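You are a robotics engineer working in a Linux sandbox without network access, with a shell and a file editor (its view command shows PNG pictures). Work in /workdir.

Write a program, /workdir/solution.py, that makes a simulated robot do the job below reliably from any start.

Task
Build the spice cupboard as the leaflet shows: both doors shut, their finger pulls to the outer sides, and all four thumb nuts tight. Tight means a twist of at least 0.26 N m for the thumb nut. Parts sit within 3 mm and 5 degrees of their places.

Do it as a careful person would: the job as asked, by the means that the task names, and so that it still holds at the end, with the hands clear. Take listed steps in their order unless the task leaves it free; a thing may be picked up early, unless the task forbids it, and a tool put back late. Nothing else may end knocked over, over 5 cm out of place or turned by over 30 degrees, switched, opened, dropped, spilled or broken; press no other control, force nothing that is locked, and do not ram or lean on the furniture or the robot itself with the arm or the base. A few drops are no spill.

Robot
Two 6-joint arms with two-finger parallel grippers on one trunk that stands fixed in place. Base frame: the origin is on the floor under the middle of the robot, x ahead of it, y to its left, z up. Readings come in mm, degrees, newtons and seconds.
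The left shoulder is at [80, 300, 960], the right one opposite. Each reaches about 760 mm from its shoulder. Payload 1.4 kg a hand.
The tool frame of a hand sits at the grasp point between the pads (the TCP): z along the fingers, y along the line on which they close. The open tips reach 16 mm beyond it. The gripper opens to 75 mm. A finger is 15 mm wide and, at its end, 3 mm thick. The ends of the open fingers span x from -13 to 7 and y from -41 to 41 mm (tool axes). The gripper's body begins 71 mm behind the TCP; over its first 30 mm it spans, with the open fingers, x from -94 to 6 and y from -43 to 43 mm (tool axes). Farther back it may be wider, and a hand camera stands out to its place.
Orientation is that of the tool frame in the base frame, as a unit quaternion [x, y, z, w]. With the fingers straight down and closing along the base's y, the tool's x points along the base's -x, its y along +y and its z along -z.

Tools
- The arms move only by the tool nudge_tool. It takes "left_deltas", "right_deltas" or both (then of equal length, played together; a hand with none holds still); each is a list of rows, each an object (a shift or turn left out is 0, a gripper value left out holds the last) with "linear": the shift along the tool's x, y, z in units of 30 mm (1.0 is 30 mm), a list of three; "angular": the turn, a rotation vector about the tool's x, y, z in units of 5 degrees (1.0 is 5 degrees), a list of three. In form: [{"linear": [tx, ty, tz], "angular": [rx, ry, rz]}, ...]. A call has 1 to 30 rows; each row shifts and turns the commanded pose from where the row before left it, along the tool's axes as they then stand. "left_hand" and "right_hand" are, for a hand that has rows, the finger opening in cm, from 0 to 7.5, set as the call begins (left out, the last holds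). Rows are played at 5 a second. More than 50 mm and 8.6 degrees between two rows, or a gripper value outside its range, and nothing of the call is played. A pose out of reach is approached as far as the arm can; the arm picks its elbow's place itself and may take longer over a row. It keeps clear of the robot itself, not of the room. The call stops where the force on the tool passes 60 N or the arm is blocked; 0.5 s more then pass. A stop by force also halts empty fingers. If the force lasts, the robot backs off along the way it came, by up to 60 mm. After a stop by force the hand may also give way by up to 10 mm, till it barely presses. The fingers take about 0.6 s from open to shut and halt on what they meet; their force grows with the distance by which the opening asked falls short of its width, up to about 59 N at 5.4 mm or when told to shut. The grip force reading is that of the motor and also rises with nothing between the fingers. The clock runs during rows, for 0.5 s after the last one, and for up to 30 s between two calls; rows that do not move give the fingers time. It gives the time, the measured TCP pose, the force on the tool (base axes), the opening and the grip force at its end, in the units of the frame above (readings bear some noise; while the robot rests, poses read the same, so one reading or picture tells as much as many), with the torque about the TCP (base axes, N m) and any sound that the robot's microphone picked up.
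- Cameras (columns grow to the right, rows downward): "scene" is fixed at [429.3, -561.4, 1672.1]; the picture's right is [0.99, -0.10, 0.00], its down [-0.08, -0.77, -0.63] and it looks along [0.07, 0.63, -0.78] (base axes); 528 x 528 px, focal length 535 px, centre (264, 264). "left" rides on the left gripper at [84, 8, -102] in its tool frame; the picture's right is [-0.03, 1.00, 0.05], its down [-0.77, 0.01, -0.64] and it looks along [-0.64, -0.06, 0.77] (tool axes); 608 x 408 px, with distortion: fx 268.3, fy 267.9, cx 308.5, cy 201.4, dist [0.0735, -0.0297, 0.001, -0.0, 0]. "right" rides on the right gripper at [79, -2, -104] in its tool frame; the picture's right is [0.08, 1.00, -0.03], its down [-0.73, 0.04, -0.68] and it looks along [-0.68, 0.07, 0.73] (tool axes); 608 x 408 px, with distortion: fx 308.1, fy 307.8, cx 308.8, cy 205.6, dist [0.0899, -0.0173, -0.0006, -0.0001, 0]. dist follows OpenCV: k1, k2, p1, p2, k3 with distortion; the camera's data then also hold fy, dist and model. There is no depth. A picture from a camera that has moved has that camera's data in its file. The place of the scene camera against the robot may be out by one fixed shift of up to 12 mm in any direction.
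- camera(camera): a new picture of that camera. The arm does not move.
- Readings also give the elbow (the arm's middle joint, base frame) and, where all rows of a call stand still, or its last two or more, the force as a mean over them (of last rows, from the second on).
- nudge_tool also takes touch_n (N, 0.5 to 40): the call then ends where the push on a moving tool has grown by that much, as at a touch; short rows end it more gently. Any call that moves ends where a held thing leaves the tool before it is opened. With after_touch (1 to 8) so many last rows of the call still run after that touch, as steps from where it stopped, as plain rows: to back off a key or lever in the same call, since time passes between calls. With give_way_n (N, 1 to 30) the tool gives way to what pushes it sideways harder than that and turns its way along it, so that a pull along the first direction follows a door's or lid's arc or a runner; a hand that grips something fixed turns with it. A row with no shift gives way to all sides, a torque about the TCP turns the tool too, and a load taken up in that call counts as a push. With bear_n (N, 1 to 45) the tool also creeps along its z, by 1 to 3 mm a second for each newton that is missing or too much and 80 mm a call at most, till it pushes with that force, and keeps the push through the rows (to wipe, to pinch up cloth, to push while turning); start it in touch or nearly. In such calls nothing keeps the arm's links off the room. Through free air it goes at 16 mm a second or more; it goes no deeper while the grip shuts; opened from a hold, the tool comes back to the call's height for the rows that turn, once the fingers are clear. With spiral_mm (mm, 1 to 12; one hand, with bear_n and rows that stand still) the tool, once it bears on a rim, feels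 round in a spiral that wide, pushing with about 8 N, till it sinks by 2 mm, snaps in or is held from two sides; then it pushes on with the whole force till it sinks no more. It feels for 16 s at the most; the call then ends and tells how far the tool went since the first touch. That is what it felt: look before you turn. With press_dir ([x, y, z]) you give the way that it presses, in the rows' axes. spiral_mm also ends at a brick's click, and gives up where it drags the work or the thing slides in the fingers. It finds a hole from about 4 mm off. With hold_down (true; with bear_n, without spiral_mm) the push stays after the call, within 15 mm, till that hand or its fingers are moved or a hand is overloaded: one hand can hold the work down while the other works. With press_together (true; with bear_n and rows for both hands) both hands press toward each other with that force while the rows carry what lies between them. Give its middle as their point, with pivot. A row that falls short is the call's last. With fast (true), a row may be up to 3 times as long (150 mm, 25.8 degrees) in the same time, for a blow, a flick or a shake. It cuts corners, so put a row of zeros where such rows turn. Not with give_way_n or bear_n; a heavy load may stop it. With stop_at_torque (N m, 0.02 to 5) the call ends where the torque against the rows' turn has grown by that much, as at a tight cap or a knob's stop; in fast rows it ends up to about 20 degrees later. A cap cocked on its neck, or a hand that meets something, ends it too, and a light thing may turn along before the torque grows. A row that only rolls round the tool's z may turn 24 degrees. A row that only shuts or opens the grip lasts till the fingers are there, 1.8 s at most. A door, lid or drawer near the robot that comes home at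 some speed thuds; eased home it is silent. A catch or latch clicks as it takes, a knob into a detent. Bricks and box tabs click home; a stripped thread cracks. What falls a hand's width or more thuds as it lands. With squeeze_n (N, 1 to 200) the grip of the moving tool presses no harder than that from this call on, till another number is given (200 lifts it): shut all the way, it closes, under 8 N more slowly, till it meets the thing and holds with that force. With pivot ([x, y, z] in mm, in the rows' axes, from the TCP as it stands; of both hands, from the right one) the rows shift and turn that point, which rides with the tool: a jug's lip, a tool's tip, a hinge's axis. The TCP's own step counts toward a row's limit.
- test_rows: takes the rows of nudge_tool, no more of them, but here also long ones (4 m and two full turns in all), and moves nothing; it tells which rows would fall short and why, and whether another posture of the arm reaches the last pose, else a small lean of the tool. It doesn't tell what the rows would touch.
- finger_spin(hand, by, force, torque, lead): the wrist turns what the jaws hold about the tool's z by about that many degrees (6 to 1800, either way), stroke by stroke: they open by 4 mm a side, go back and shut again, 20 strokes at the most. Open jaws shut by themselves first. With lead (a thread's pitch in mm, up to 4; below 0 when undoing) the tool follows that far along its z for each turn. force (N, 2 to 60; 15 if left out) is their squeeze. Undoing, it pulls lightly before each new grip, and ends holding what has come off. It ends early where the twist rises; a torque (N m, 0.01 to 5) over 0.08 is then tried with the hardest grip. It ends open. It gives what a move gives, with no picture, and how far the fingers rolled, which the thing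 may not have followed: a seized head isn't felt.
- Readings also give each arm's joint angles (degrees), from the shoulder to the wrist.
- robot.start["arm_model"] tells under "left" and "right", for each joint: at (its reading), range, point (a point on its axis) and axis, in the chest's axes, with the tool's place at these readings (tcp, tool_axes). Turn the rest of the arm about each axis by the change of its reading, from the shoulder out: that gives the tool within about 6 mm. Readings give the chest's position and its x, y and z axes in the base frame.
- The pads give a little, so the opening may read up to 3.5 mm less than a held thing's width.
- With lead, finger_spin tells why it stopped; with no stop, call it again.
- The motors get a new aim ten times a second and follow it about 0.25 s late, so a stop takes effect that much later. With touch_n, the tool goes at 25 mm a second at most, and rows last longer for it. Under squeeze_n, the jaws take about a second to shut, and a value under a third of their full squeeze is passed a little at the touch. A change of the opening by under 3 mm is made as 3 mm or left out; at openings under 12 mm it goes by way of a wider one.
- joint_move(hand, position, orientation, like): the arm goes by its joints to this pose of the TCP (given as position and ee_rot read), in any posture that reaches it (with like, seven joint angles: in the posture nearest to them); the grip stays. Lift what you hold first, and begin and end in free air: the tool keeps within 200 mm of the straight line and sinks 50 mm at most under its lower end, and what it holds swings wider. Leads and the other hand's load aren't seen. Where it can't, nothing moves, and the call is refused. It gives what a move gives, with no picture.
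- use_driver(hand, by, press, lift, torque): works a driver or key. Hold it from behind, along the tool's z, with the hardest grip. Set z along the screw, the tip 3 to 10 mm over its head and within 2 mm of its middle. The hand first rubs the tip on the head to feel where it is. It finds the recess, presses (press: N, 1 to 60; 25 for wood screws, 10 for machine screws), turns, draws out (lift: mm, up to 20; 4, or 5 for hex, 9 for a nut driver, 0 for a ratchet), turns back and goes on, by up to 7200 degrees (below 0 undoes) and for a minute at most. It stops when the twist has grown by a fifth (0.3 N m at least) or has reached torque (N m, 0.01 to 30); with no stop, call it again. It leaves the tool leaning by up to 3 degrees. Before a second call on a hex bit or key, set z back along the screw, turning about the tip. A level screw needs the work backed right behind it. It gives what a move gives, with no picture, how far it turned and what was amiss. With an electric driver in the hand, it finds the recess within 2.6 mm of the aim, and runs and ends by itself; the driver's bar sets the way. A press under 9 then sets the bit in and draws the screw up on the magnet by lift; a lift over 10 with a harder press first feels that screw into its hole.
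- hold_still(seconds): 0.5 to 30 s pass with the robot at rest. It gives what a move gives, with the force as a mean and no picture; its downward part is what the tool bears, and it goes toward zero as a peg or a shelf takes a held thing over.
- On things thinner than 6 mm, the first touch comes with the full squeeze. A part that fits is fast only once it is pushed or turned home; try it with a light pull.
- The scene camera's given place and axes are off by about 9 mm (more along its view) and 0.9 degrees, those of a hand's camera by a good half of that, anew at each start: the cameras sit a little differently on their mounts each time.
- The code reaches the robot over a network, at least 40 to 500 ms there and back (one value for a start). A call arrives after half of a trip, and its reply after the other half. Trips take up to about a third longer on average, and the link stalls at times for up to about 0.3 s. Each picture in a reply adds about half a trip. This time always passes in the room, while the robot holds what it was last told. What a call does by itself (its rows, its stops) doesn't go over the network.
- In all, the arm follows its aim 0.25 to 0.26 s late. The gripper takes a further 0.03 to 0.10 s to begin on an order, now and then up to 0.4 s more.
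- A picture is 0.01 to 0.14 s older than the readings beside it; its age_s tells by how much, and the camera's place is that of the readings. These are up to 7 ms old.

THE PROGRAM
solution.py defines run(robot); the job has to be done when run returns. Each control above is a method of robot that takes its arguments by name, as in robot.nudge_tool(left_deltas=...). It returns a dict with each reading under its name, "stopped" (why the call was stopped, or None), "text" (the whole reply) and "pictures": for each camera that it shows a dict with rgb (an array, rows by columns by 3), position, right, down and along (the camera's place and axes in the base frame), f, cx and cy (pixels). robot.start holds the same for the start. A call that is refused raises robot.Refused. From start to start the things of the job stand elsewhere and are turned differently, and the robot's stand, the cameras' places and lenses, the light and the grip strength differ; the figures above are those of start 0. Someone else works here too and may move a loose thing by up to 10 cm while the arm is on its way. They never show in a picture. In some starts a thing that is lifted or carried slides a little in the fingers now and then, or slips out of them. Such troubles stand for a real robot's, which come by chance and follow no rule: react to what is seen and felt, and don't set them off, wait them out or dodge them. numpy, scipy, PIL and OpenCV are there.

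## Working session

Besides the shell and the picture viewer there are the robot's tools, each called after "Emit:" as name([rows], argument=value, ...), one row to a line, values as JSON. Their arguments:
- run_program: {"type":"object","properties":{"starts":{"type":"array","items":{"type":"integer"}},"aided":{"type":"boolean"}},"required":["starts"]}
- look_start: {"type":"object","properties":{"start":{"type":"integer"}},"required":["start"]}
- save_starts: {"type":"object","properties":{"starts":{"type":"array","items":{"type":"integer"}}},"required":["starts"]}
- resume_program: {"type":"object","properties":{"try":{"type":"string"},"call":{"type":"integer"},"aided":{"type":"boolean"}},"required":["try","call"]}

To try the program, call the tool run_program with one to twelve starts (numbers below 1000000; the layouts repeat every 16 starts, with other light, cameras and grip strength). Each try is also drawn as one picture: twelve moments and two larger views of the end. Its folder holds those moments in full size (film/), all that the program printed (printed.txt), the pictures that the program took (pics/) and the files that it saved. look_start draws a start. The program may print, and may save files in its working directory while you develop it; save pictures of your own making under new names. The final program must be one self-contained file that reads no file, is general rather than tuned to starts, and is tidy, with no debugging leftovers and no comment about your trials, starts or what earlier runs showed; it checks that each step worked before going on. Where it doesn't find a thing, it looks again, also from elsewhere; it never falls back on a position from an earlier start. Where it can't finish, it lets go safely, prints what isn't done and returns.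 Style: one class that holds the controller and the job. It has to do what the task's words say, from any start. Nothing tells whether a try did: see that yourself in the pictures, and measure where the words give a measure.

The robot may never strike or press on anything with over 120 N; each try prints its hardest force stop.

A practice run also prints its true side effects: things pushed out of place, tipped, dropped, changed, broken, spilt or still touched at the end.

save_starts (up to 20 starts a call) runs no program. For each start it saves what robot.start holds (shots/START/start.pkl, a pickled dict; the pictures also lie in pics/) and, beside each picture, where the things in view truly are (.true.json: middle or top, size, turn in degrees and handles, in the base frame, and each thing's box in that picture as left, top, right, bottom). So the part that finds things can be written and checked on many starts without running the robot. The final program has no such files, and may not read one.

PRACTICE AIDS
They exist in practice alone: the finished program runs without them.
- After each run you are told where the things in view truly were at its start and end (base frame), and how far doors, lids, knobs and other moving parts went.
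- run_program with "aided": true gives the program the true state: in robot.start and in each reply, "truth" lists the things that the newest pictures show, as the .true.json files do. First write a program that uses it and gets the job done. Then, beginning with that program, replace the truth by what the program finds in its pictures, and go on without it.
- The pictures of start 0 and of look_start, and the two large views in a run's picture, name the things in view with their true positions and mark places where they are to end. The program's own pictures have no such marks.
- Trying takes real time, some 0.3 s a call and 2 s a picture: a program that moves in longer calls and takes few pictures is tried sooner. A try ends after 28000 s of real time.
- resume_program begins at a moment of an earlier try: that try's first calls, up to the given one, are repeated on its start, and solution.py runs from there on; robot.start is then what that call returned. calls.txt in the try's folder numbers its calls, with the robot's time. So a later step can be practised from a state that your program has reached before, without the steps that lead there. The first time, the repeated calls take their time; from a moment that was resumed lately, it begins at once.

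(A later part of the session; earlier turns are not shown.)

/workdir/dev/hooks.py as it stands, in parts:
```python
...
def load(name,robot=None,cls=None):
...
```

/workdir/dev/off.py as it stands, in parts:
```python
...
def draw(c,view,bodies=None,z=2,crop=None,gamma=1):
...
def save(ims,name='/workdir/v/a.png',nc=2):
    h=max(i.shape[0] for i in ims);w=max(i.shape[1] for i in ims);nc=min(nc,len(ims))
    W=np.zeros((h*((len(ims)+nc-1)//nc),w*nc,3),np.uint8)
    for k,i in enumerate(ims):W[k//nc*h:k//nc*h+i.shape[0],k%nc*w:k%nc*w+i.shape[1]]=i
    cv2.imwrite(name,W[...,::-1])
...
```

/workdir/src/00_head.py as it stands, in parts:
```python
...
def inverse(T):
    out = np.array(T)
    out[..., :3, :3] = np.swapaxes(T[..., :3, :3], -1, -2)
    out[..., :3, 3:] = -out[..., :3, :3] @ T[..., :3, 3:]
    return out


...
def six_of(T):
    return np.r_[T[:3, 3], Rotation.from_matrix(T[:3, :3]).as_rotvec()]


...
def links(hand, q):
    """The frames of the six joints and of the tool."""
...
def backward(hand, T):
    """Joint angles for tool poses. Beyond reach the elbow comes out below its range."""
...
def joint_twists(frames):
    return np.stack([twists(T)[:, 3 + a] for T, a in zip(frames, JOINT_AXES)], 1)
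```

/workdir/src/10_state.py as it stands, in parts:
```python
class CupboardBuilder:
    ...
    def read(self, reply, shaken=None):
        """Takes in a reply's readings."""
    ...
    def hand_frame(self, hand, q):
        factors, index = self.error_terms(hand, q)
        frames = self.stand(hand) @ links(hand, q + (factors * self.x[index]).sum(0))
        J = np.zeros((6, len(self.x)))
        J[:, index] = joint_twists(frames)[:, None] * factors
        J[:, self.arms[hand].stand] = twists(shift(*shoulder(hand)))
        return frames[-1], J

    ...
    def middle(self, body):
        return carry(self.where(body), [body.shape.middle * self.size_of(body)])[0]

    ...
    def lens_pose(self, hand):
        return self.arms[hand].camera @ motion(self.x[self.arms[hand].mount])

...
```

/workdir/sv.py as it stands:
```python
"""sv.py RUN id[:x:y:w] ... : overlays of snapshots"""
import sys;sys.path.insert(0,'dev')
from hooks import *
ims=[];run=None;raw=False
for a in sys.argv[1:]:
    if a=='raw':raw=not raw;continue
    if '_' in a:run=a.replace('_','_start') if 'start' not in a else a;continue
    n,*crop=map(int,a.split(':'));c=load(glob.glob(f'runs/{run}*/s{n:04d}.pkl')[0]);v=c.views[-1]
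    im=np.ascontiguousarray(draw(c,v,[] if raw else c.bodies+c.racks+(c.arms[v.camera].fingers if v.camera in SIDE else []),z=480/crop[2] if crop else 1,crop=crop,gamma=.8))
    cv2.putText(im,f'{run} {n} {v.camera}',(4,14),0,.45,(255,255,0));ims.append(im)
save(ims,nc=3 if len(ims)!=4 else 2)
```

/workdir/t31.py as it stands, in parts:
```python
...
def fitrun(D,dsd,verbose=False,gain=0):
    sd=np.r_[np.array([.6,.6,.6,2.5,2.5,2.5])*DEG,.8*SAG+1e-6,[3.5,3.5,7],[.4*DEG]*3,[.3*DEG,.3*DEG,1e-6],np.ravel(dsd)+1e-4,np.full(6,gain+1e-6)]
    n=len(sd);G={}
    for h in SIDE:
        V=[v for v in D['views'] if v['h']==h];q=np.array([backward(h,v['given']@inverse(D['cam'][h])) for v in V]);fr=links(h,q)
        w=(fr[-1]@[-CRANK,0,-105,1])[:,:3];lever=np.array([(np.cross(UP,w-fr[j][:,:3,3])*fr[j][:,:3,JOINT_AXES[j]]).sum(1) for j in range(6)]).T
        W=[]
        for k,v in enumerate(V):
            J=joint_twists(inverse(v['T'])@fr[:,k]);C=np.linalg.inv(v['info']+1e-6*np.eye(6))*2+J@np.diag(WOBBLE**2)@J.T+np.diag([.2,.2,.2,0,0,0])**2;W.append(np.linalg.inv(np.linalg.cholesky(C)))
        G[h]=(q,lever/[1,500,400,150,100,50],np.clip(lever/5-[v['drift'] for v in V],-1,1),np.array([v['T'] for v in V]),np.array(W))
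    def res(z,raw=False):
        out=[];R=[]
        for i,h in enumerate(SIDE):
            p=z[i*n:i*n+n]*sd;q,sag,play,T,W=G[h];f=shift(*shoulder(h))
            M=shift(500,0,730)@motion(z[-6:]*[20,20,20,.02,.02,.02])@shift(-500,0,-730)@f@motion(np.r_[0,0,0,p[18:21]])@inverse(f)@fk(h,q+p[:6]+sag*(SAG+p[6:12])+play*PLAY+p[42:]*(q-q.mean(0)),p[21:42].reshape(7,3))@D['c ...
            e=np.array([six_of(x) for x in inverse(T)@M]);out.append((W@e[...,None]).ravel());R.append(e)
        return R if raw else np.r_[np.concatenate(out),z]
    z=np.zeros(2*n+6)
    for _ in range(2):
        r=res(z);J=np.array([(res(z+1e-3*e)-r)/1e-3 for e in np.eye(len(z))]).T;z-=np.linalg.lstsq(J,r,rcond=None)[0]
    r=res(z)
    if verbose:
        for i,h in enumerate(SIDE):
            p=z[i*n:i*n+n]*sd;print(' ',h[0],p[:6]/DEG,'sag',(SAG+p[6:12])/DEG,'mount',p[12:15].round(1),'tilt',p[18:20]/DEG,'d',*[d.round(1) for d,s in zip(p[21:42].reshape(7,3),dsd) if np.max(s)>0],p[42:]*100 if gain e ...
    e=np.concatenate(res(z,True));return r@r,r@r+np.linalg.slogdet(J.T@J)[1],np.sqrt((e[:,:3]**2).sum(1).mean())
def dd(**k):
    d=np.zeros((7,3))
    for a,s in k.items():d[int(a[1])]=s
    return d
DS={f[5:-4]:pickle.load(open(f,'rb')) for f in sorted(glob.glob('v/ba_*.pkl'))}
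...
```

```bash
cd /workdir && python3 - <<'E'
s=open('t31.py').read()
s=s.replace("""    for _ in range(2):
        r=res(z);J=np.array([(res(z+1e-3*e)-r)/1e-3 for e in np.eye(len(z))]).T;z-=np.linalg.lstsq(J,r,rcond=None)[0]
    r=res(z)
""","""    m=6*len(D['views']);w=np.ones(m+len(z))
    for it in range(12):
        r=res(z)
        if it<2:J=np.array([(res(z+1e-3*e)-r)/1e-3 for e in np.eye(len(z))]).T
        else:w[:m]=np.repeat((1+(r[:m].reshape(-1,6)**2).sum(1)/12)**-.5,6)
        z-=np.linalg.lstsq(J*w[:,None],r*w,rcond=None)[0]
    r=res(z);chi=(r[:m].reshape(-1,6)**2).sum(1);cost=12*np.log1p(chi/12).sum()+z@z;J*=w[:,None]
    if verbose>1:
        for q,e,c in zip(np.concatenate([G[h][0] for h in SIDE]),np.concatenate(res(z,True)),chi):print('   ',(q/DEG).round(),e/[1,1,1,DEG,DEG,DEG],round(c))
""").replace("return r@r,r@r+np.linalg.slogdet(J.T@J)[1],np.sqrt((e[:,:3]**2).sum(1).mean())","return cost,cost+np.linalg.slogdet(J.T@J)[1],np.median(np.sqrt((e[:,:3]**2).sum(1)))")
open('t31.py','w').write(s)
E
python3 t31.py; python3 - <<'E'
import sys;sys.path.insert(0,'/workdir')
from t31 import *
for r in('016_start56','016_start54'):print(fitrun(DS[r],dd(**{f'd{j}':5 for j in range(7)}),2))
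E
```

```text
[('016_start51', 108), ('016_start54', 138), ('016_start56', 138), ('016_start60', 120), ('016_start61', 120), ('016_start62', 150)]
{'d0': 6} 46/224/0.6 118/304/0.7 178/361/0.8 59/239/0.8 102/278/0.9 155/346/0.8
{'d0': 1, 'd1': 8} 42/232/0.6 116/314/0.7 192/385/0.8 63/253/0.7 106/292/0.9 161/365/0.7
{'d0': 1, 'd2': 8} 42/234/0.6 116/318/0.7 181/377/0.9 59/252/0.7 102/293/0.8 157/365/0.8
{'d0': 1, 'd3': 8} 43/235/0.6 116/316/0.7 194/389/0.8 63/255/0.7 105/292/0.9 160/367/0.8
{'d0': 1, 'd4': 8} 42/236/0.5 114/318/0.7 196/393/0.8 59/254/0.7 98/289/0.8 159/368/0.8
{'d0': 1, 'd5': 8} 41/233/0.6 115/315/0.7 199/395/0.8 61/254/0.7 98/288/0.8 167/373/0.8
{'d0': 1, 'd6': 8} 42/223/0.7 116/304/0.7 201/386/0.9 63/245/0.7 109/287/0.9 171/363/0.7
{'d0': 5, 'd1': 5, 'd2': 5, 'd3': 5, 'd4': 5, 'd5': 5, 'd6': 5} 33/258/0.4 109/349/0.6 156/389/0.7 48/276/0.7 72/296/0.7 139/389/0.7
    [-35.  21.  84.  73.  -0.  34.] [ 0.   -0.08  0.02  0.03  0.04  0.01] 0
    [-20.   6.  88.  75.   1.   8.] [ 0.43 -0.03 -0.11 -0.1   0.06  0.01] 2
    [-24.  16.  81.  59.  -6. -60.] [ 1.52  1.    0.8   0.1  -0.13 -0.08] 4
    [-37.  30.  65.  63.   8. -91.] [-0.82  0.1   0.41 -0.02  0.1   0.06] 3
    [-40.  26.  69.  69.  17. -38.] [ 0.18 -0.69 -0.01 -0.14 -0.01  0.11] 2
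    [-45.  22.  73.  77.   4.  93.] [-0.4  -0.15 -0.53  0.1  -0.02 -0.03] 2
    [ -7.  24.  74.  79.  15. -61.] [ 0.42  0.53 -0.21  0.18 -0.07 -0.08] 1
    [ 13.  27.  69.  66.   9. -86.] [-0.04  0.63  0.54  0.02 -0.17  0.03] 3
    [  14.   41.   52.   56.   -5. -109.] [-3.23 -3.18 -5.38  0.22  0.73 -0.51] 56
    [  -1.   45.   44.   65.   -4. -105.] [ -3.92  -7.42 -11.99   0.49   1.34  -0.7 ] 467
    [   3.   37.   98.   12.  -11. -109.] [-0.32  0.03  0.55 -0.03 -0.03 -0.05] 1
    [ -4.  34. 100.  11.   3. -70.] [ 0.12 -0.02  0.24 -0.07 -0.1  -0.05] 1
    [ 5. 63. 48. 51. -2. 84.] [-6.36 11.7   7.84  0.09  0.61 -1.43] 258
    [-29.  -1.  96.  45.  -7.  76.] [ 0.24 -0.52 -0.11 -0.04 -0.02  0.04] 0
    [ 18.  16.  93.  72.   0. -18.] [-0.08 -0.08 -0.03  0.01  0.01 -0.02] 0
    [18. 19. 81. 64. 12. 72.] [-0.4  -0.07 -0.04 -0.   -0.05  0.04] 1
    [ 35.  31.  68.  64.  -9. 100.] [ 0.02 -0.74  0.11  0.02  0.02  0.06] 2
    [ 38.  28.  70.  72. -18.  58.] [ 0.66 -0.14 -0.07 -0.01 -0.09 -0.16] 3
    [ 58.  21.  76.  79. -21.  58.] [-0.03  0.57 -0.48  0.06  0.03  0.02] 1
    [ 22.  -2. 107.  75. -18.  45.] [-0.57  0.08  0.47 -0.03  0.09  0.11] 2
    [ -7.   6.  98.  61. -10.  70.] [ 0.4  -0.    0.01 -0.06 -0.05 -0.05] 1
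    [  4.  19.  79.  67.  -6. 109.] [ 0.73  0.2  -0.12  0.03 -0.02  0.15] 2
    [ 32. -12. 112.  27.  35.  86.] [-2.15 -1.65 -1.   -0.31  0.09  0.19] 2
  l [ 0.68  0.35  0.05  5.23 -0.04 -0.78] sag [-0.    0.54  0.26  0.39  0.52  0.  ] mount [ 0.3  0.5 -1.2] tilt [-0.04 -0.15] d [ 7.8  0.8 -1.3] [-2.5  0.9 -1.3] [ 4.5  0.9 -5.3] [-4.   0.9  0.2] [0.6 0.9 1.1] [ 0.6 -1.5  1. ] [0.3 0.8 1. ] 
  r [ 0.33  0.08  0.02 -0.55  1.66  2.49] sag [0.   0.42 0.27 0.49 0.87 0.  ] mount [ 1.2  0.4 -0.1] tilt [0.09 0.12] d [-7.8 -1.1  1.4] [ 3.1 -0.1  1.4] [ 0.9 -0.1  0.9] [ 0.9 -0.1 -1.3] [ 0.1 -0.1  0.3] [0.1 0.8 0.4] [0.2 2.5 0.4] 
(np.float64(156.04250593084285), np.float64(389.80658410489843), np.float64(0.7111087618802867))
    [-20.  20.  88.  74.  -0.  20.] [-0.26  0.12 -0.17  0.01 -0.05  0.02] 1
    [-19.   6.  88.  76.   1.   7.] [ 0.7   0.22 -0.12  0.09  0.04 -0.04] 3
    [-29.  23.  77.  62.   7. -61.] [-0.09 -0.06  0.07 -0.06  0.01  0.03] 0
    [ -21.   40.   49.   76.   -4. -103.] [-0.36 -0.17 -0.25  0.01  0.05 -0.03] 0
    [ -5.  31.  59.  78. -13. -99.] [ 0.17  0.47  0.31 -0.06 -0.04  0.04] 1
    [-24.  27.  71.  81. -13.  68.] [-0.38 -0.59  0.14 -0.02 -0.01  0.02] 2
    [ -2.  16.  87.  81.   9. -33.] [-0.04 -0.59  0.02 -0.05  0.1  -0.  ] 1
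    [ 16.  16.  86.  69.  10. -68.] [ 0.09  0.87 -0.01  0.06 -0.05  0.11] 3
    [ 21.  29.  66.  62.  -2. -98.] [ 0.25 -0.54 -0.02  0.02 -0.05 -0.14] 1
    [ 10.  35.  57.  73.  -9. -44.] [ 0.12 -0.19  0.2  -0.03 -0.02 -0.04] 0
    [ -2.  63.  62.   1. -23.  45.] [-0.54  0.95 -0.36 -0.06  0.03 -0.09] 0
    [-45.  -2.  98.  51.   3. -82.] [-1.54 -0.11  0.19  0.06  0.18  0.09] 2
    [-30.  24.  80.  74.  -1.  30.] [-0.17 -0.17 -0.19 -0.07 -0.09  0.03] 1
    [27. 16. 91. 45.  1. 79.] [-0.36  0.28 -0.39  0.07  0.05  0.06] 2
    [ 41.  24.  75.  63. -15.  32.] [ 0.59 -1.3  -0.27 -0.16 -0.1  -0.02] 4
    [ 46.  23.  66.  80. -17. -32.] [-0.08  0.15 -0.28  0.04  0.02 -0.11] 1
    [32.  5. 88. 77.  6.  7.] [-0.11  0.16 -0.14  0.02  0.02  0.13] 2
    [ 15.  22.  78.  79. -16.  52.] [-0.05 -0.2   0.41 -0.04 -0.05 -0.04] 1
    [ -1.  27.  71.  62. -10.  79.] [ 0.57  0.56  1.11 -0.12  0.02 -0.13] 6
    [ 7. 37. 56. 70. -4. 94.] [ 0.71 -2.22 -0.98 -0.03 -0.09  0.31] 12
    [ 30.  62.  49.  25. -19. -22.] [ -4.59 -16.23   5.85   1.01   0.01   0.46] 925
    [ 25.  59.  41.  25. -10.  57.] [-0.86  2.15  0.19  0.06  0.14 -0.33] 17
    [ 33. -32. 109.  51.  22.  12.] [-1.19 -3.13  0.41 -0.19  0.09  0.22] 3
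  l [ 0.09 -0.03 -0.08 -2.26 -0.12 -0.95] sag [ 0.    0.38  0.23  0.31  0.78 -0.  ] mount [-0.9  1.2  3.2] tilt [-0.04  0.12] d [ 0.3 -0.6  0.2] [ 0.1 -0.1  0.2] [ 0.8 -0.1 -0.3] [ 0.8 -0.1 -1.2] [ 0.3 -0.1 -0.1] [0.3 0.5 0. ] [ 3.  -1.9  0. ] 
  r [-0.05  0.14  0.02 -1.55  0.16  0.49] sag [-0.    0.54  0.23  0.15  0.76 -0.  ] mount [0.5 0.9 3.1] tilt [ 0.04 -0.14] d [-0.2  0.7 -0.2] [ 0.6  0.2 -0.2] [1.9 0.2 0.8] [ 1.8  0.2 -0.1] [0.5 0.2 2. ] [ 0.5 -0.9 -0.1] [ 2.3  1.2 -0.1] 
(np.float64(109.47200236287296), np.float64(349.0635422594696), np.float64(0.6024965870228319))
```

```bash
cd /workdir && python3 - <<'E'
s=open('t31.py').read()
s=s.replace("print('   ',(q/DEG).round(),e/[1,1,1,DEG,DEG,DEG],round(c))","""
            fr=links('left',q);Jq=joint_twists(inverse(fr[-1]@D['cam']['left'])@fr);w_=np.repeat([1,300],3)
            if c>8:print('   ',(q/DEG).round(),e/[1,1,1,DEG,DEG,DEG],round(c),'true-model q',-np.linalg.solve(Jq,e)/DEG)""")
open('t31.py','w').write(s)
E
python3 - <<'E'
import sys;sys.path.insert(0,'/workdir')
from t31 import *
for r in DS:print(r,fitrun(DS[r],dd(d0=8),2))
E
cat runs/016_start56/log.txt | cut -c1-220
```

```text
  l [ 0.49  0.15 -0.15 -2.13 -0.97 -0.82] sag [ 0.    0.37  0.26  0.4   0.87 -0.  ] mount [  2.2   2.6 -12.9] tilt [0.09 0.1 ] d [ 1.3  0.4 -0.1] 
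  r [-0.4   0.87 -0.17 -3.16  1.48  1.31] sag [0.   0.48 0.22 0.36 0.72 0.  ] mount [ 2.7 -3.3 -7.7] tilt [-0.09 -0.14] d [-1.2 -0.3  1. ] 
016_start51 (np.float64(46.46011225830336), np.float64(226.5596693131864), np.float64(0.6408397823778651))
    [ -1.  27.  71.  62. -10.  79.] [ 0.57  0.68  1.39 -0.12  0.01 -0.15] 8 true-model q [-0.18  0.15 -0.43  0.35 -0.04  0.03]
    [ 7. 37. 56. 70. -4. 94.] [ 0.87 -2.04 -0.86 -0.03 -0.11  0.29] 11 true-model q [ 0.29 -0.05  0.04 -0.04 -0.11  0.03]
    [ 30.  62.  49.  25. -19. -22.] [ -4.74 -16.4    5.41   1.05   0.03   0.47] 933 true-model q [ 0.73 -1.85 -0.41  1.52 -1.16  0.13]
    [ 25.  59.  41.  25. -10.  57.] [-0.79  2.25  0.3   0.07  0.17 -0.32] 18 true-model q [-0.2  -0.16  0.59 -0.46  0.24 -0.24]
  l [ 0.07 -0.01 -0.01 -2.42 -0.12 -0.92] sag [-0.    0.45  0.23  0.31  0.78 -0.  ] mount [-2.7  3.8  4.7] tilt [-0.03  0.14] d [ 0.2 -0.4 -1.6] 
  r [-0.06  0.82  0.05 -2.25  0.18  0.45] sag [-0.    0.47  0.25  0.29  0.69  0.  ] mount [1.4 3.2 4.2] tilt [ 0.06 -0.16] d [0.1 0.5 1.9] 
016_start54 (np.float64(118.09795699707468), np.float64(306.16279570829096), np.float64(0.7059503029602826))
    [  14.   41.   52.   56.   -5. -109.] [-0.85 -5.54 -5.43  0.26  0.72 -0.51] 108 true-model q [-0.77 -1.13  2.13 -0.75  0.15 -0.2 ]
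    [  -1.   45.   44.   65.   -4. -105.] [ -1.27  -9.5  -12.18   0.5    1.34  -0.7 ] 589 true-model q [-1.58 -2.06  4.25 -1.58  0.25  0.01]
    [ 5. 63. 48. 51. -2. 84.] [-10.74  12.18  11.22   0.05   0.65  -1.39] 561 true-model q [-1.67 -3.29  7.05 -3.39  0.78  0.12]
  l [ 0.51  0.61 -0.22  5.26 -0.06 -0.97] sag [-0.    0.5   0.19  0.51  0.39 -0.  ] mount [ 0.3  1.9 -1.4] tilt [-0.03 -0.13] d [ 9.5  1.4 -3.9] 
  r [ 0.    0.64  0.06 -1.17  1.67  2.38] sag [0.   0.39 0.27 0.54 0.85 0.  ] mount [ 3.3  1.9 -0.7] tilt [0.09 0.11] d [-9.4 -1.6  4.3] 
016_start56 (np.float64(175.90820498774303), np.float64(360.4108447003399), np.float64(0.8366566153733549))
    [25. 35. 61. 64. -6. 96.] [ 0.91  1.04  0.39  0.05 -0.04 -0.06] 9 true-model q [-0.13  0.36 -0.65  0.35  0.09  0.09]
    [ 30.  -0.  94.  50.   5. -53.] [ 0.57 -3.94  0.98 -0.75 -0.24 -0.07] 20 true-model q [-0.58  0.26 -0.75  0.8   1.07  0.59]
  l [-0.02  0.36 -0.1  -2.73 -0.99 -1.07] sag [0.   0.4  0.24 0.36 0.69 0.  ] mount [ 0.3  1.6 -3.6] tilt [0.11 0.13] d [-4.9  0.9 -0.6] 
  r [-0.28  0.7   0.22 -0.12 -0.5  -1.7 ] sag [-0.    0.59  0.23  0.49  0.56 -0.  ] mount [ 1.2  1.7 11.1] tilt [-0.09 -0.17] d [ 4.7 -0.8  1.3] 
016_start60 (np.float64(59.188521932159304), np.float64(240.52441898400986), np.float64(0.7515336348906609))
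    [-20.  19.  78.  74.  -3. -42.] [-0.41 -3.44 -0.07 -0.46  0.24 -0.08] 27 true-model q [-0.32  0.67 -1.29  1.03  0.27  0.08]
    [ 11.  53.  78.  -6.  35. -41.] [-2.35 -6.44  4.86  0.51 -0.52 -0.53] 241 true-model q [-0.55 -1.77  2.21 -1.28  0.67 -0.29]
  l [-0.43  0.36 -0.07 -2.53  1.5   0.99] sag [-0.    0.32  0.23  0.39  0.81 -0.  ] mount [-3.6 -3.4 -1.2] tilt [-0.06 -0.  ] d [-6.8  0.2 -0.4] 
  r [-0.02  0.12  0.68 -0.15  0.43 -0.71] sag [0.   0.5  0.25 0.5  0.7  0.  ] mount [ 0.9  3.9 -1.5] tilt [ 0.07 -0.01] d [ 7.  -0.4  0.8] 
016_start61 (np.float64(101.91230026819056), np.float64(278.63706386751244), np.float64(0.8473677932683678))
    [-48.  53.  59.  52.  -5. -27.] [ 1.64  0.52  1.46 -0.11 -0.57  0.51] 32 true-model q [ 0.06 -0.38  0.63 -0.22  0.19  0.69]
    [-49.  56.  58.  49.  -5. -28.] [ 0.88 -0.43  0.35 -0.66 -0.33  0.92] 62 true-model q [ 0.07  0.83 -1.49  1.42  0.11  0.77]
    [-50.  63.  54.  47.  -5. -27.] [ 1.9   3.7  -2.26 -0.64 -0.49  1.2 ] 45 true-model q [ 0.09  1.13 -1.01  0.65  0.07  1.08]
    [-49.  61.  51.  52.  -5. -27.] [ 1.48  9.19 -6.52 -0.84 -0.14  1.18] 46 true-model q [ 0.11  1.79 -0.63 -0.09 -0.07  0.79]
    [ -9.   7. 101.  72.  -1.   9.] [ 2.3   2.13  2.44 -0.01  0.09 -0.2 ] 9 true-model q [-0.56 -0.66  0.55  0.1   0.05  0.35]
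  l [ 0.47  0.38  0.05 -2.71 -4.48  2.75] sag [-0.    0.54  0.29  0.64  0.57  0.  ] mount [ 3.3 -1.9 -6. ] tilt [0.15 0.27] d [-0.9  3.5 -0.4] 
  r [-0.6   0.63  0.08 -0.6   0.22  3.02] sag [-0.    0.62  0.24  0.34  0.74 -0.  ] mount [ 1.7 -1.9  4.3] tilt [-0.14 -0.3 ] d [ 1.5 -3.5  0.8] 
016_start62 (np.float64(155.13024737612233), np.float64(347.5788117222977), np.float64(0.8192305129189937))
[1 0s cpu0] look left  0.92/256
[3 3s cpu1] look right  1.00/212
[6 8s cpu1] look left  0.69/210
[8 12s cpu1] look left  1.00/211 0.72/1282
[10 15s cpu2] look left  0.94/211 0.89/961
[12 17s cpu2] look left  0.96/211 0.82/1393
[14 21s cpu2] look left  0.79/211 0.79/1494
[16 25s cpu2] look left  0.80/211 0.00/0X
[18 27s cpu2] look left  0.75/211 0.00/0X
[20 29s cpu2] look left  0.84/211 0.00/0X
[22 31s cpu2] look left  0.72/211 0.65/37
[25 39s cpu2] look right  0.91/175 0.90/1401
[27 42s cpu2] look right  1.00/175 0.93/1671
[29 44s cpu3] look right  0.95/175 0.86/1342
[31 46s cpu3] look right  0.93/175 0.83/1252
[33 48s cpu3] look right  1.00/175 0.60/292
[35 50s cpu3] look right  0.97/175 0.68/22X
[37 53s cpu3] look right  0.92/175 0.81/639
[39 57s cpu3] look scene  0.63/684
[39 57s cpu7] locate full plank rack 0.52/0.71 [410. 285.   3.]
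[39 57s cpu8] locate full plank rack 0.40/0.55 [406. 245.   3.]
[39 57s cpu10] locate full long rack 0.60/0.81 [531. 292.   2.]
[39 57s cpu10] locate full long rack 0.54/0.80 [531. 303.   3.]
[39 57s cpu13] locate full post rack 0.83/0.82 [ 323. -268.    2.]
[39 57s cpu13] locate full post rack 0.65/0.64 [ 384. -267.    2.]
[39 57s cpu18] locate shelf 0.96/0.84 [365.  10.   2.]
[39 57s cpu18] locate shelf 0.73/0.64 [365.  -5.   1.]
[39 57s cpu23] locate leaflet 0.67/0.73 [698.  23.   2.]
[39 57s cpu24] locate leaflet 0.59/0.69 [700.  15.  -3.]
[39 57s cpu28] locate top 0.82/0.86 [ 656. -407.   15.]
[39 57s cpu28] locate top 0.55/0.65 [ 654. -408.   17.]
[39 57s cpu31] locate rail 0.83/0.81 [686. 221.   2.]
[39 57s cpu31] locate rail 0.63/0.59 [669. 176.   2.]
[39 57s cpu34] locate track 0.69/0.59 [637. 303.  -1.]
[39 57s cpu34] locate track 0.47/0.36 [937. 289.  -1.]
[39 57s cpu36] locate nut 1.00/0.71 [ 274. -201.   22.]
[39 57s cpu36] locate nut 1.00/0.67 [ 311. -290.   21.]
[39 57s cpu37] locate nut 1.00/0.67 [ 311. -290.   21.]
[39 57s cpu37] locate nut 0.86/0.62 [ 306. -358.   22.]
[39 57s cpu38] locate nut 0.86/0.62 [ 306. -358.   22.]
[39 57s cpu39] locate nut 0.86/0.56 [ 283. -253.   22.]
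[39 57s cpu40] locate nut 0.85/0.56 [ 283. -253.   22.]
[39 57s cpu40] locate nut 0.36/0.32 [ 252. -296.   20.]
[39 57s cpu40] CHECKPOINT survey
[39 57s cpu40] MEM 440.396
[41 92s cpu40] look left  0.88/212 0.00/0X
[41 92s cpu40] LEAFLET
[43 94s cpu40] look left  0.93/212 0.00/0X
[43 94s cpu41] LEAFLET
[46 104s cpu41] look right  1.00/175 1.00/284
[46 104s cpu41] LEAFLET
[48 107s cpu41] look right  1.00/175 0.92/547
[48 107s cpu41] LEAFLET
[50 111s cpu41] look scene  0.87/4043
[52 116s cpu41] look left  0.89/212 0.72/3394
[54 118s cpu41] look left  0.74/212 0.77/3269
[54 118s cpu41] locate track 0.81/0.64 [635. 301.   1.]
[54 118s cpu41] PICK track 1.9932516776176814 148 12.0
[56 124s cpu42] look left track 0.95/226 0.12/1677X 0.51/2082
[57 128s cpu42] settle [-15.9   0.6  23.3] -> 0.92
[58 128s cpu42] look left track 0.99/226 0.10/1332X 0.47/2189
[63 146s cpu42] settle [-11.9  -0.9  43.6] [2.9 0.9 6.9] [ 1.6 -1.   5.4] [ 2.3 -0.3  5.3] [3.  0.2 5.3] -> 3.41
[64 146s cpu42] look left track 0.91/226 0.02/961X 0.43/2574X
[69 163s cpu42] settle [ 1.9 -0.9  4.6] [2.5 0.1 4.9] [ 1.5 -0.9  4.5] [ 2.1 -0.4  4.3] [ 2.3 -0.1  4.2] -> 2.85
[70 164s cpu42] gripped 14.7 15.667585518938457 [-0.09  0.    3.45 -0.   -0.    0.  ]
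[72 166s cpu42] look left track 0.14/1176X 0.63/2114
[74 171s cpu42] look left track 0.82/3303 0.62/2409
[76 176s cpu42] look right track 0.92/175 0.93/1295 0.39/900X
[76 176s cpu42] SHOW [ 2.2   2.37 -3.36  6.24 -7.6   0.4 ] [0.6, -0.4, 0.4] 14.7
[78 178s cpu43] look right track 0.95/175 0.00/0X 0.55/819
[78 178s cpu43] SHOW [ 2.18  4.15 -5.42  0.67 -7.45  0.42] [1.5, 0.2, 0.5] 14.7
[78 178s cpu43] END
```

```bash
cd /workdir && python3 - <<'E'
s=open('t30.py').read()
s+="""    if len(sys.argv)==2:
        save([draw(c,V[k],c.bodies+c.racks,z=1,gamma=.8) for k in (7,8,9,10,22,23,24,28,6)],nc=3)
        for b in c.bodies:print(b.kind,c.middle(b).round(1),c.x[b.index]/[1,1,1,DEG,DEG,DEG])
"""
open('t30.py','w').write(s)
E
python3 t30.py 016_start56
```

```text
016_start56 0.83 0.87 0.84 0.80 0.81 0.82 0.83 0.91 0.92 0.94 0.90 0.87 0.88 0.91 0.92 0.78 0.88 0.84 0.00 0.00 0.00 0.00 0.82 0.90 0.81 0.43 0.00 0.21 0.84 0.94
base [520.8  -7.8 810.7] [-55.44   6.79   0.41   0.09   0.13   0.63]
short plank [399.9 186.1 759.1] [-0.35 -0.86 -0.79 -0.44 -0.08  0.23]
short plank [404.2 225.3 759.3] [-0.65 -0.74 -0.69 -0.46  0.08  0.06]
short plank [408.4 264.7 759.5] [-0.51 -0.38 -0.59 -0.43 -0.17  0.13]
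short plank [410.4 303.9 759.6] [-1.07  1.89 -0.64 -0.61 -0.04  0.16]
door [417.5 346.1 792.1] [-1.07 -0.01 -0.41 -0.44  0.11  0.23]
door [421.8 385.5 792.4] [-1.08  0.16 -0.28 -0.46  0.06  0.1 ]
long plank [551.6 291.1 758.3] [ 0.47 -0.82  0.12 -0.13  0.31  0.1 ]
long plank [510.3 293.5 758.7] [ 0.3  -0.83 -0.09 -0.15  0.31  0.09]
post [ 356.3 -350.   792.2] [-0.14  0.18 -1.3   0.41  0.23  0.32]
post [ 355.4 -295.1  792.6] [ 0.19  0.16 -0.96  0.25  0.08  0.11]
post [ 354.2 -239.8  792.7] [ 0.01  0.8  -0.81  0.41  0.18  1.3 ]
post [ 353.  -185.   793.2] [ 0.06  0.5  -0.44  0.08 -0.   -0.13]
shelf [373.7   9.7 735.7] [-0.18  0.26 -0.14 -0.2   0.42 -0.08]
```

View /workdir/v/a.png

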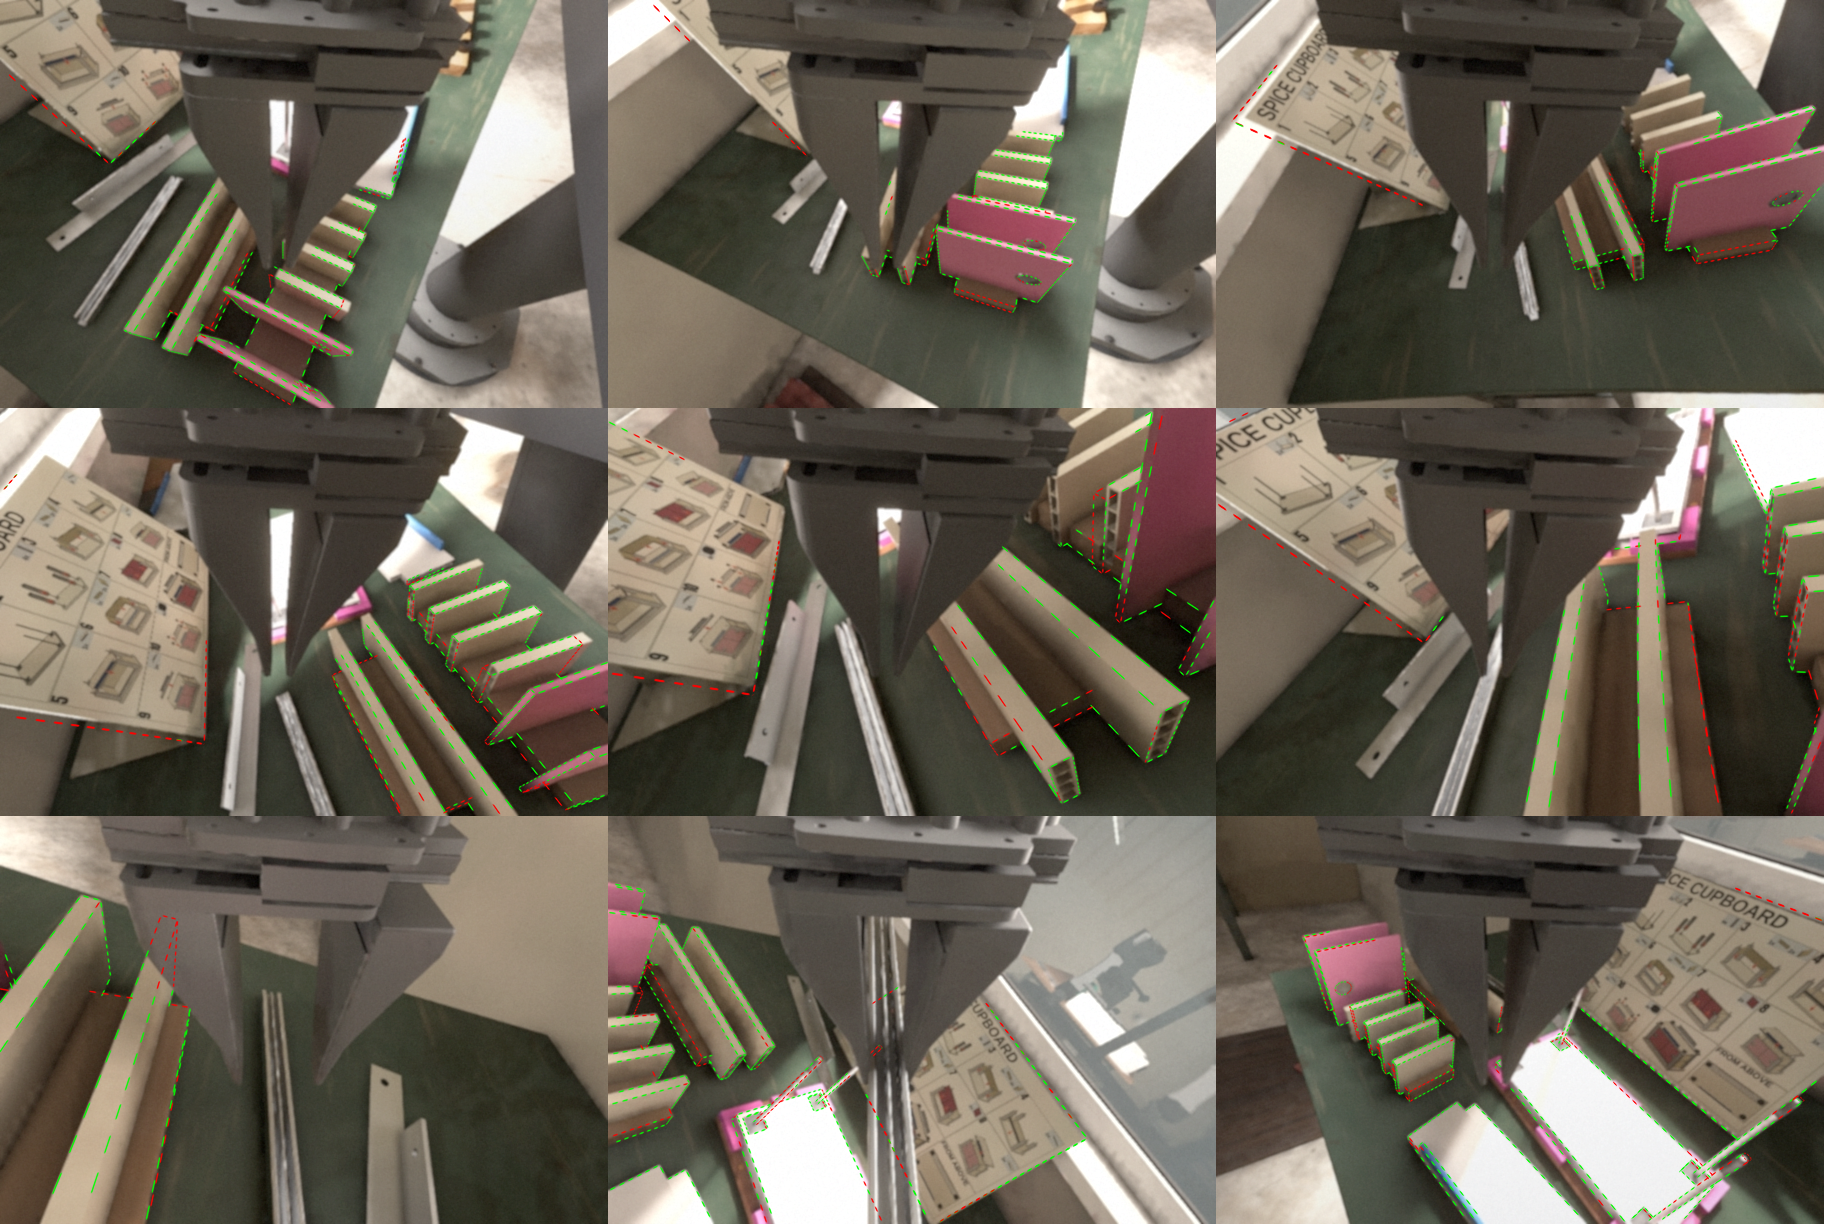

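```bash
cd /workdir && python3 - <<'E'
import sys;sys.path.insert(0,'/workdir')
from t31 import *
D=DS['016_start56'];c=load('runs/016_start56/c0039.pkl')
for v in D['views']:
    h=v['h'];read=v['given']@inverse(D['cam'][h]);true=v['T']@inverse(c.lens_pose(h));c.arms[h].drift=v['drift'];mod=c.hand_frame(h,v['q'])[0]
    print(h[0],(v['q']/DEG).round(),read[:3,3].round(),'true-read',(true-read)[:3,3].round(1),(six_of(true@inverse(read))[3:]/DEG).round(1),'true-model',(true-mod)[:3,3].round(1),(six_of(true@inverse(mod))[3:]/DEG).round(1),'sd',np.sqrt(np.diag(np.linalg.inv(v['info'])))[:3].round(1), (backward(h,read)-v['q']).max()//.001)
E
ls runs/016_start56/pics | head; cat runs/016_start56/calls.txt | sed -n 15,24p | cut -c1-200
```

```text
l [-35.  22.  84.  73.  -0.  34.] [323.  87. 956.] true-read [-6.4 15.5 -1.1] [ 3.5  4.7 -0.4] true-model [ 0.5  0.3 -0.4] [ 0.  -0.   0.1] sd [0.3 0.4 0.1] 0.0
r [ 18.  16.  93.  72.   0. -18.] [ 342. -196.  953.] true-read [-9.1  0.8 -1.2] [1.6 0.2 2.6] true-model [-0.5  0.4 -0.3] [ 0. -0.  0.] sd [0.2 0.2 0.1] 0.0
l [-20.   6.  88.  75.   1.   8.] [ 339.  197. 1022.] true-read [-9.9 10.6 -2.7] [ 2.2  5.5 -0.4] true-model [ 0.6 -0.7  0.2] [-0.1  0.  -0.2] sd [0.3 0.4 0.1] 2.0
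l [-24.  16.  81.  59.  -6. -60.] [ 453.  150. 1009.] true-read [ -9.6  14.2 -11.2] [ 2.8  5.  -0.1] true-model [-0.   1.7 -0.3] [-0.2 -0.3  0.1] sd [0.5 0.7 0.3] 1.0
l [-37.  30.  65.  63.   8. -91.] [ 490.   58. 1013.] true-read [ -4.6  15.5 -13.6] [ 4.1  4.6 -0.2] true-model [0.2 0.1 0.2] [ 0.  -0.2  0. ] sd [0.4 0.5 0.2] 1.0
l [-40.  26.  69.  69.  17. -38.] [ 422.   90. 1008.] true-read [-4.7 16.6 -7.2] [ 4.4  4.6 -0.2] true-model [-1.2 -0.8 -0.4] [ 0.  -0.   0.1] sd [0.9 0.6 0.3] 2.0
l [-45.  21.  73.  77.   4.  93.] [ 321.   -9. 1007.] true-read [-4.8 19.6 -9. ] [ 4.6  4.  -0.3] true-model [-0.6  0.6 -1.1] [ 0.1 -0.1 -0.1] sd [0.6 0.5 0.1] 1.0
l [ -7.  24.  74.  79.  15. -61.] [ 436.  336. 1000.] true-read [-10.1   4.2  -3.7] [ 0.6  5.6 -0.5] true-model [-0.1  1.  -1.5] [-0.2 -0.2  0.1] sd [0.7 0.5 0.2] 1.0
l [ 13.  27.  69.  65.   9. -86.] [ 492.  470. 1009.] true-read [-11.5  -1.9 -11.4] [-1.3  5.7 -0.4] true-model [-0.9  2.7 -0.7] [ 0.  -0.3  0.3] sd [0.7 0.5 0.4] 2.0
l [  14.   41.   52.   56.   -5. -109.] [ 614.  470. 1001.] true-read [-12.3  -9.8 -20.7] [-1.1  6.1 -1.2] true-model [-1.3 -6.3 -1.9] [-0.1 -0.1 -0.8] sd [0.6 0.6 0.5] 3.0
l [  -1.   45.   45.   65.   -4. -105.] [626. 324. 995.] true-read [-18.1  -9.4 -20.3] [ 0.5  6.5 -1.8] true-model [ -6.7 -14.6  -4.7] [-0.1  0.5 -1.6] sd [0.5 0.5 0.3] 2.0
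r [18. 19. 81. 64. 12. 72.] [ 452. -177.  987.] true-read [-6.1  1.5 -1.7] [ 0.9 -0.6  2.7] true-model [-0.1 -0.2 -0.8] [ 0.  0. -0.] sd [0.3 0.2 0.1] 2.0
r [ 35.  31.  68.  64.  -9. 100.] [497. -82. 989.] true-read [-7.1  4.2 -3.3] [0.6 0.6 2.9] true-model [0.2 0.4 0.1] [ 0.1 -0.   0. ] sd [0.3 0.3 0.1] 1.0
r [ 38.  28.  70.  72. -18.  58.] [ 439. -118.  997.] true-read [-6.3  2.4 -4.1] [0.5 1.4 2.7] true-model [ 0.8 -0.3 -0.5] [-0.1  0.2 -0. ] sd [0.5 0.3 0.2] 1.0
r [ 58.  22.  76.  79. -21.  58.] [ 326.  -47. 1014.] true-read [-8.6  3.4 -5. ] [0.3 1.6 2.5] true-model [-0.4  0.1 -0.8] [ 0.1 -0.1  0.1] sd [0.7 0.4 0.3] 2.0
r [ 22.  -2. 107.  75. -18.  45.] [ 305. -289.  994.] true-read [-7.6  1.4 -2.8] [1.4 0.9 2.7] true-model [-0.7 -1.  -0.6] [ 0.1 -0.2  0.1] sd [0.5 0.5 0.4] 1.0
r [-7.  6. 98. 60. -9. 70.] [ 398. -410.  997.] true-read [-4.  -0.3 -3. ] [1.  0.2 3. ] true-model [ 0.6 -0.6 -0.8] [0.1 0.1 0.1] sd [0.4 0.5 0.7] 1.0
r [  4.  19.  78.  67.  -6. 109.] [ 495. -330. 1012.] true-read [-3.4  1.6 -3.2] [1.1 0.  3. ] true-model [ 0.7 -0.6 -0.8] [ 0.2 -0.1  0. ] sd [0.5 0.7 0.3] 1.0
l [   3.   37.   98.   12.  -11. -109.] [599. 337. 844.] true-read [-11.3   3.9 -19.2] [ 0.   5.8 -0.1] true-model [-0.6  0.4 -0.5] [-0.2 -0.3  0. ] sd [0.2 0.2 0.2] 0.0
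l [ -4.  34. 100.  11.   3. -70.] [575. 311. 852.] true-read [-11.4   6.5 -17.6] [ 0.9  5.9 -0.2] true-model [-0.7  0.4 -0.9] [-0.1 -0.3  0.1] sd [0.2 0.3 0.1] 0.0
l [ 5. 63. 48. 51. -1. 84.] [638. 299. 822.] true-read [-26.2 -12.9 -16.6] [ 0.2  6.5 -1.9] true-model [-11.8 -15.4  -5.2] [ 0.3  0.3 -1.5] sd [0.4 1.8 0.7] 0.0
l [-29.  -1.  96.  45.  -7.  76.] [ 386.   48. 1075.] true-read [ -4.8  12.6 -17.8] [ 3.4  5.  -0.2] true-model [0.1 0.1 1.4] [-0.3  0.   0. ] sd [0.7 0.7 0.5] 1.0
r [ 32. -12. 112.  27.  35.  86.] [ 369.  -35. 1091.] true-read [-10.9   2.3   0.8] [ 0.1 -2.1  1.8] true-model [-2.5 -0.1 -2.1] [-0.1 -0.1 -0.4] sd [2.3 2.  1.2] 4.0
000_left.json
000_left.png
000_right.json
000_right.png
000_scene.json
000_scene.png
001_left.json
001_left.png
003_right.json
003_right.png
15 25.4 s nudge_tool
16 25.6 s camera
17 27.2 s nudge_tool
18 27.4 s camera
19 29.1 s nudge_tool
20 29.3 s camera
21 31.1 s nudge_tool
22 31.3 s camera
23 35.6 s nudge_tool
24 39.3 s nudge_tool
```

```bash
cd /workdir && python3 - <<'E'
import sys;sys.path.insert(0,'/workdir/dev')
from hooks import *
for n in(18,20,22,41,43,52,54,56,58,64,72):
    c=load(f'runs/016_start56/s{n:04d}.pkl');r=c.reply;print(n,r['time_s'],r['left_joint angles'],r['left_ft_force'],r['left_ft_torque'],(backward('left',c.arms['left'].command)/DEG).round(1),[(t['name'][:4],t['centre'],t['yaw']) for t in c.robot.truth if t['name'][:4] in('long','doub')])
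E
cat runs/016_start56/pics/022_left.json; python3 sv.py 016_56 52 54 56 58 64 72
```

```text
18 27.2 [-12.6, 26.9, 0.0, 69.4, 65.5, 99.3, -85.9] [-4.7, -0.9, -2.6] [0.04, 0.01, 0.06] [ 12.8  26.6  70.1  64.8   8.8 -85.5] [('doub', [647.0, 297.0, 732.0], -92.0), ('long', [523.0, 290.0, 761.0], 86.0), ('long', [564.0, 287.0, 761.0], 86.0)]
20 29.1 [-14.3, 41.3, 0.0, 52.4, 55.9, 85.3, -108.9] [-9.0, -2.5, -3.3] [-0.06, -0.07, 0.03] [  14.3   41.4   52.3   55.9   -4.8 -109.2] [('doub', [647.0, 297.0, 732.0], -92.0), ('long', [523.0, 290.0, 761.0], 86.0), ('long', [564.0, 287.0, 761.0], 86.0)]
22 31.1 [0.6, 44.9, 0.0, 44.5, 65.1, 86.0, -105.1] [-2.0, 0.7, -1.5] [-0.03, -0.04, -0.02] [  -0.8   44.6   44.9   65.3   -3.5 -104.7] [('doub', [647.0, 297.0, 732.0], -92.0), ('long', [523.0, 290.0, 761.0], 86.0), ('long', [564.0, 287.0, 761.0], 86.0)]
41 91.7 [10.3, 60.0, 0.0, 38.3, 21.1, 75.4, 33.5] [9.3, -1.3, 1.9] [0.01, 0.07, 0.01] [-10.6  61.3  35.6  22.8 -14.9  33.6] [('doub', [647.0, 297.0, 732.0], -92.0), ('long', [523.0, 290.0, 761.0], 86.0), ('long', [564.0, 287.0, 761.0], 86.0)]
43 94.1 [9.0, 75.0, 0.0, 30.0, 23.4, 69.8, 30.8] [-11.2, 1.4, -0.1] [0.03, -0.07, 0.01] [ -9.2  73.7  32.7  21.3 -19.8  30.9] [('doub', [647.0, 297.0, 732.0], -92.0), ('long', [523.0, 290.0, 761.0], 86.0), ('long', [564.0, 287.0, 761.0], 86.0)]
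52 115.9 [-3.1, 36.6, 0.0, 98.5, 11.5, 78.7, -109.3] [-3.8, 0.1, 1.3] [-0.01, 0.04, 0.04] [   3.1   37.2   97.9   11.3  -11.8 -109.2] [('doub', [647.0, 297.0, 732.0], -92.0), ('long', [523.0, 290.0, 761.0], 86.0), ('long', [564.0, 287.0, 761.0], 86.0), ('long', [544.0, 288.0, 737.0], -94.0)]
54 118.0 [4.4, 33.9, 0.0, 99.6, 10.8, 93.3, -69.6] [0.5, 0.3, -0.4] [0.01, 0.0, -0.06] [ -4.4  32.9 100.2  10.9   3.7 -69.2] [('doub', [647.0, 297.0, 732.0], -92.0), ('long', [523.0, 290.0, 761.0], 86.0), ('long', [564.0, 287.0, 761.0], 86.0), ('long', [544.0, 288.0, 737.0], -94.0)]
56 124.0 [-4.8, 62.8, 0.0, 47.7, 51.3, 88.5, 83.6] [6.3, 0.4, -0.3] [0.01, 0.08, 0.03] [ 4.6 63.7 47.5 51.5 -1.2 83.7] [('doub', [647.0, 297.0, 732.0], -92.0), ('long', [523.0, 290.0, 761.0], 86.0), ('long', [564.0, 287.0, 761.0], 86.0), ('long', [544.0, 288.0, 737.0], -94.0)]
58 128.1 [-4.4, 69.1, 0.0, 40.5, 51.9, 88.8, 85.6] [1.3, 0.1, 0.2] [-0.02, 0.01, 0.02] [ 4.4 69.1 40.5 51.9 -1.2 85.6] [('doub', [647.0, 297.0, 732.0], -92.0), ('long', [523.0, 290.0, 761.0], 86.0), ('long', [564.0, 287.0, 761.0], 86.0), ('long', [544.0, 288.0, 737.0], -94.0)]
64 145.8 [-4.2, 77.5, 0.0, 32.9, 50.5, 88.9, 85.7] [0.9, 1.0, 5.4] [0.02, 0.2, -0.01] [ 4.3 77.8 32.8 50.7 -1.  85.7] [('doub', [647.0, 297.0, 732.0], -92.0), ('long', [523.0, 290.0, 761.0], 86.0), ('long', [564.0, 287.0, 761.0], 86.0), ('long', [544.0, 288.0, 737.0], -94.0)]
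72 165.7 [-4.3, 78.3, 0.0, 30.3, 56.9, 89.6, 85.8] [0.8, 0.5, 0.5] [-0.07, 0.01, -0.03] [ 4.3 75.9 29.3 56.9 -1.2 85.5] [('doub', [629.0, 299.0, 735.0], -93.0), ('long', [523.0, 290.0, 761.0], 86.0), ('long', [564.0, 287.0, 761.0], 86.0), ('long', [544.0, 288.0, 737.0], -94.0)]
{"position": [448.8, 521.3, 1118.0], "right": [0.9429, 0.2419, 0.2291], "down": [0.0863, -0.8414, 0.5334], "along": [0.3218, -0.4832, -0.8142], "f": 312.6, "cx": 320.5, "cy": 201.0, "fy": 312.4, "dist": [0.1, -0.0308, -0.0022, -0.0008, 0], "model": "radial", "age_s": 0.03}
```

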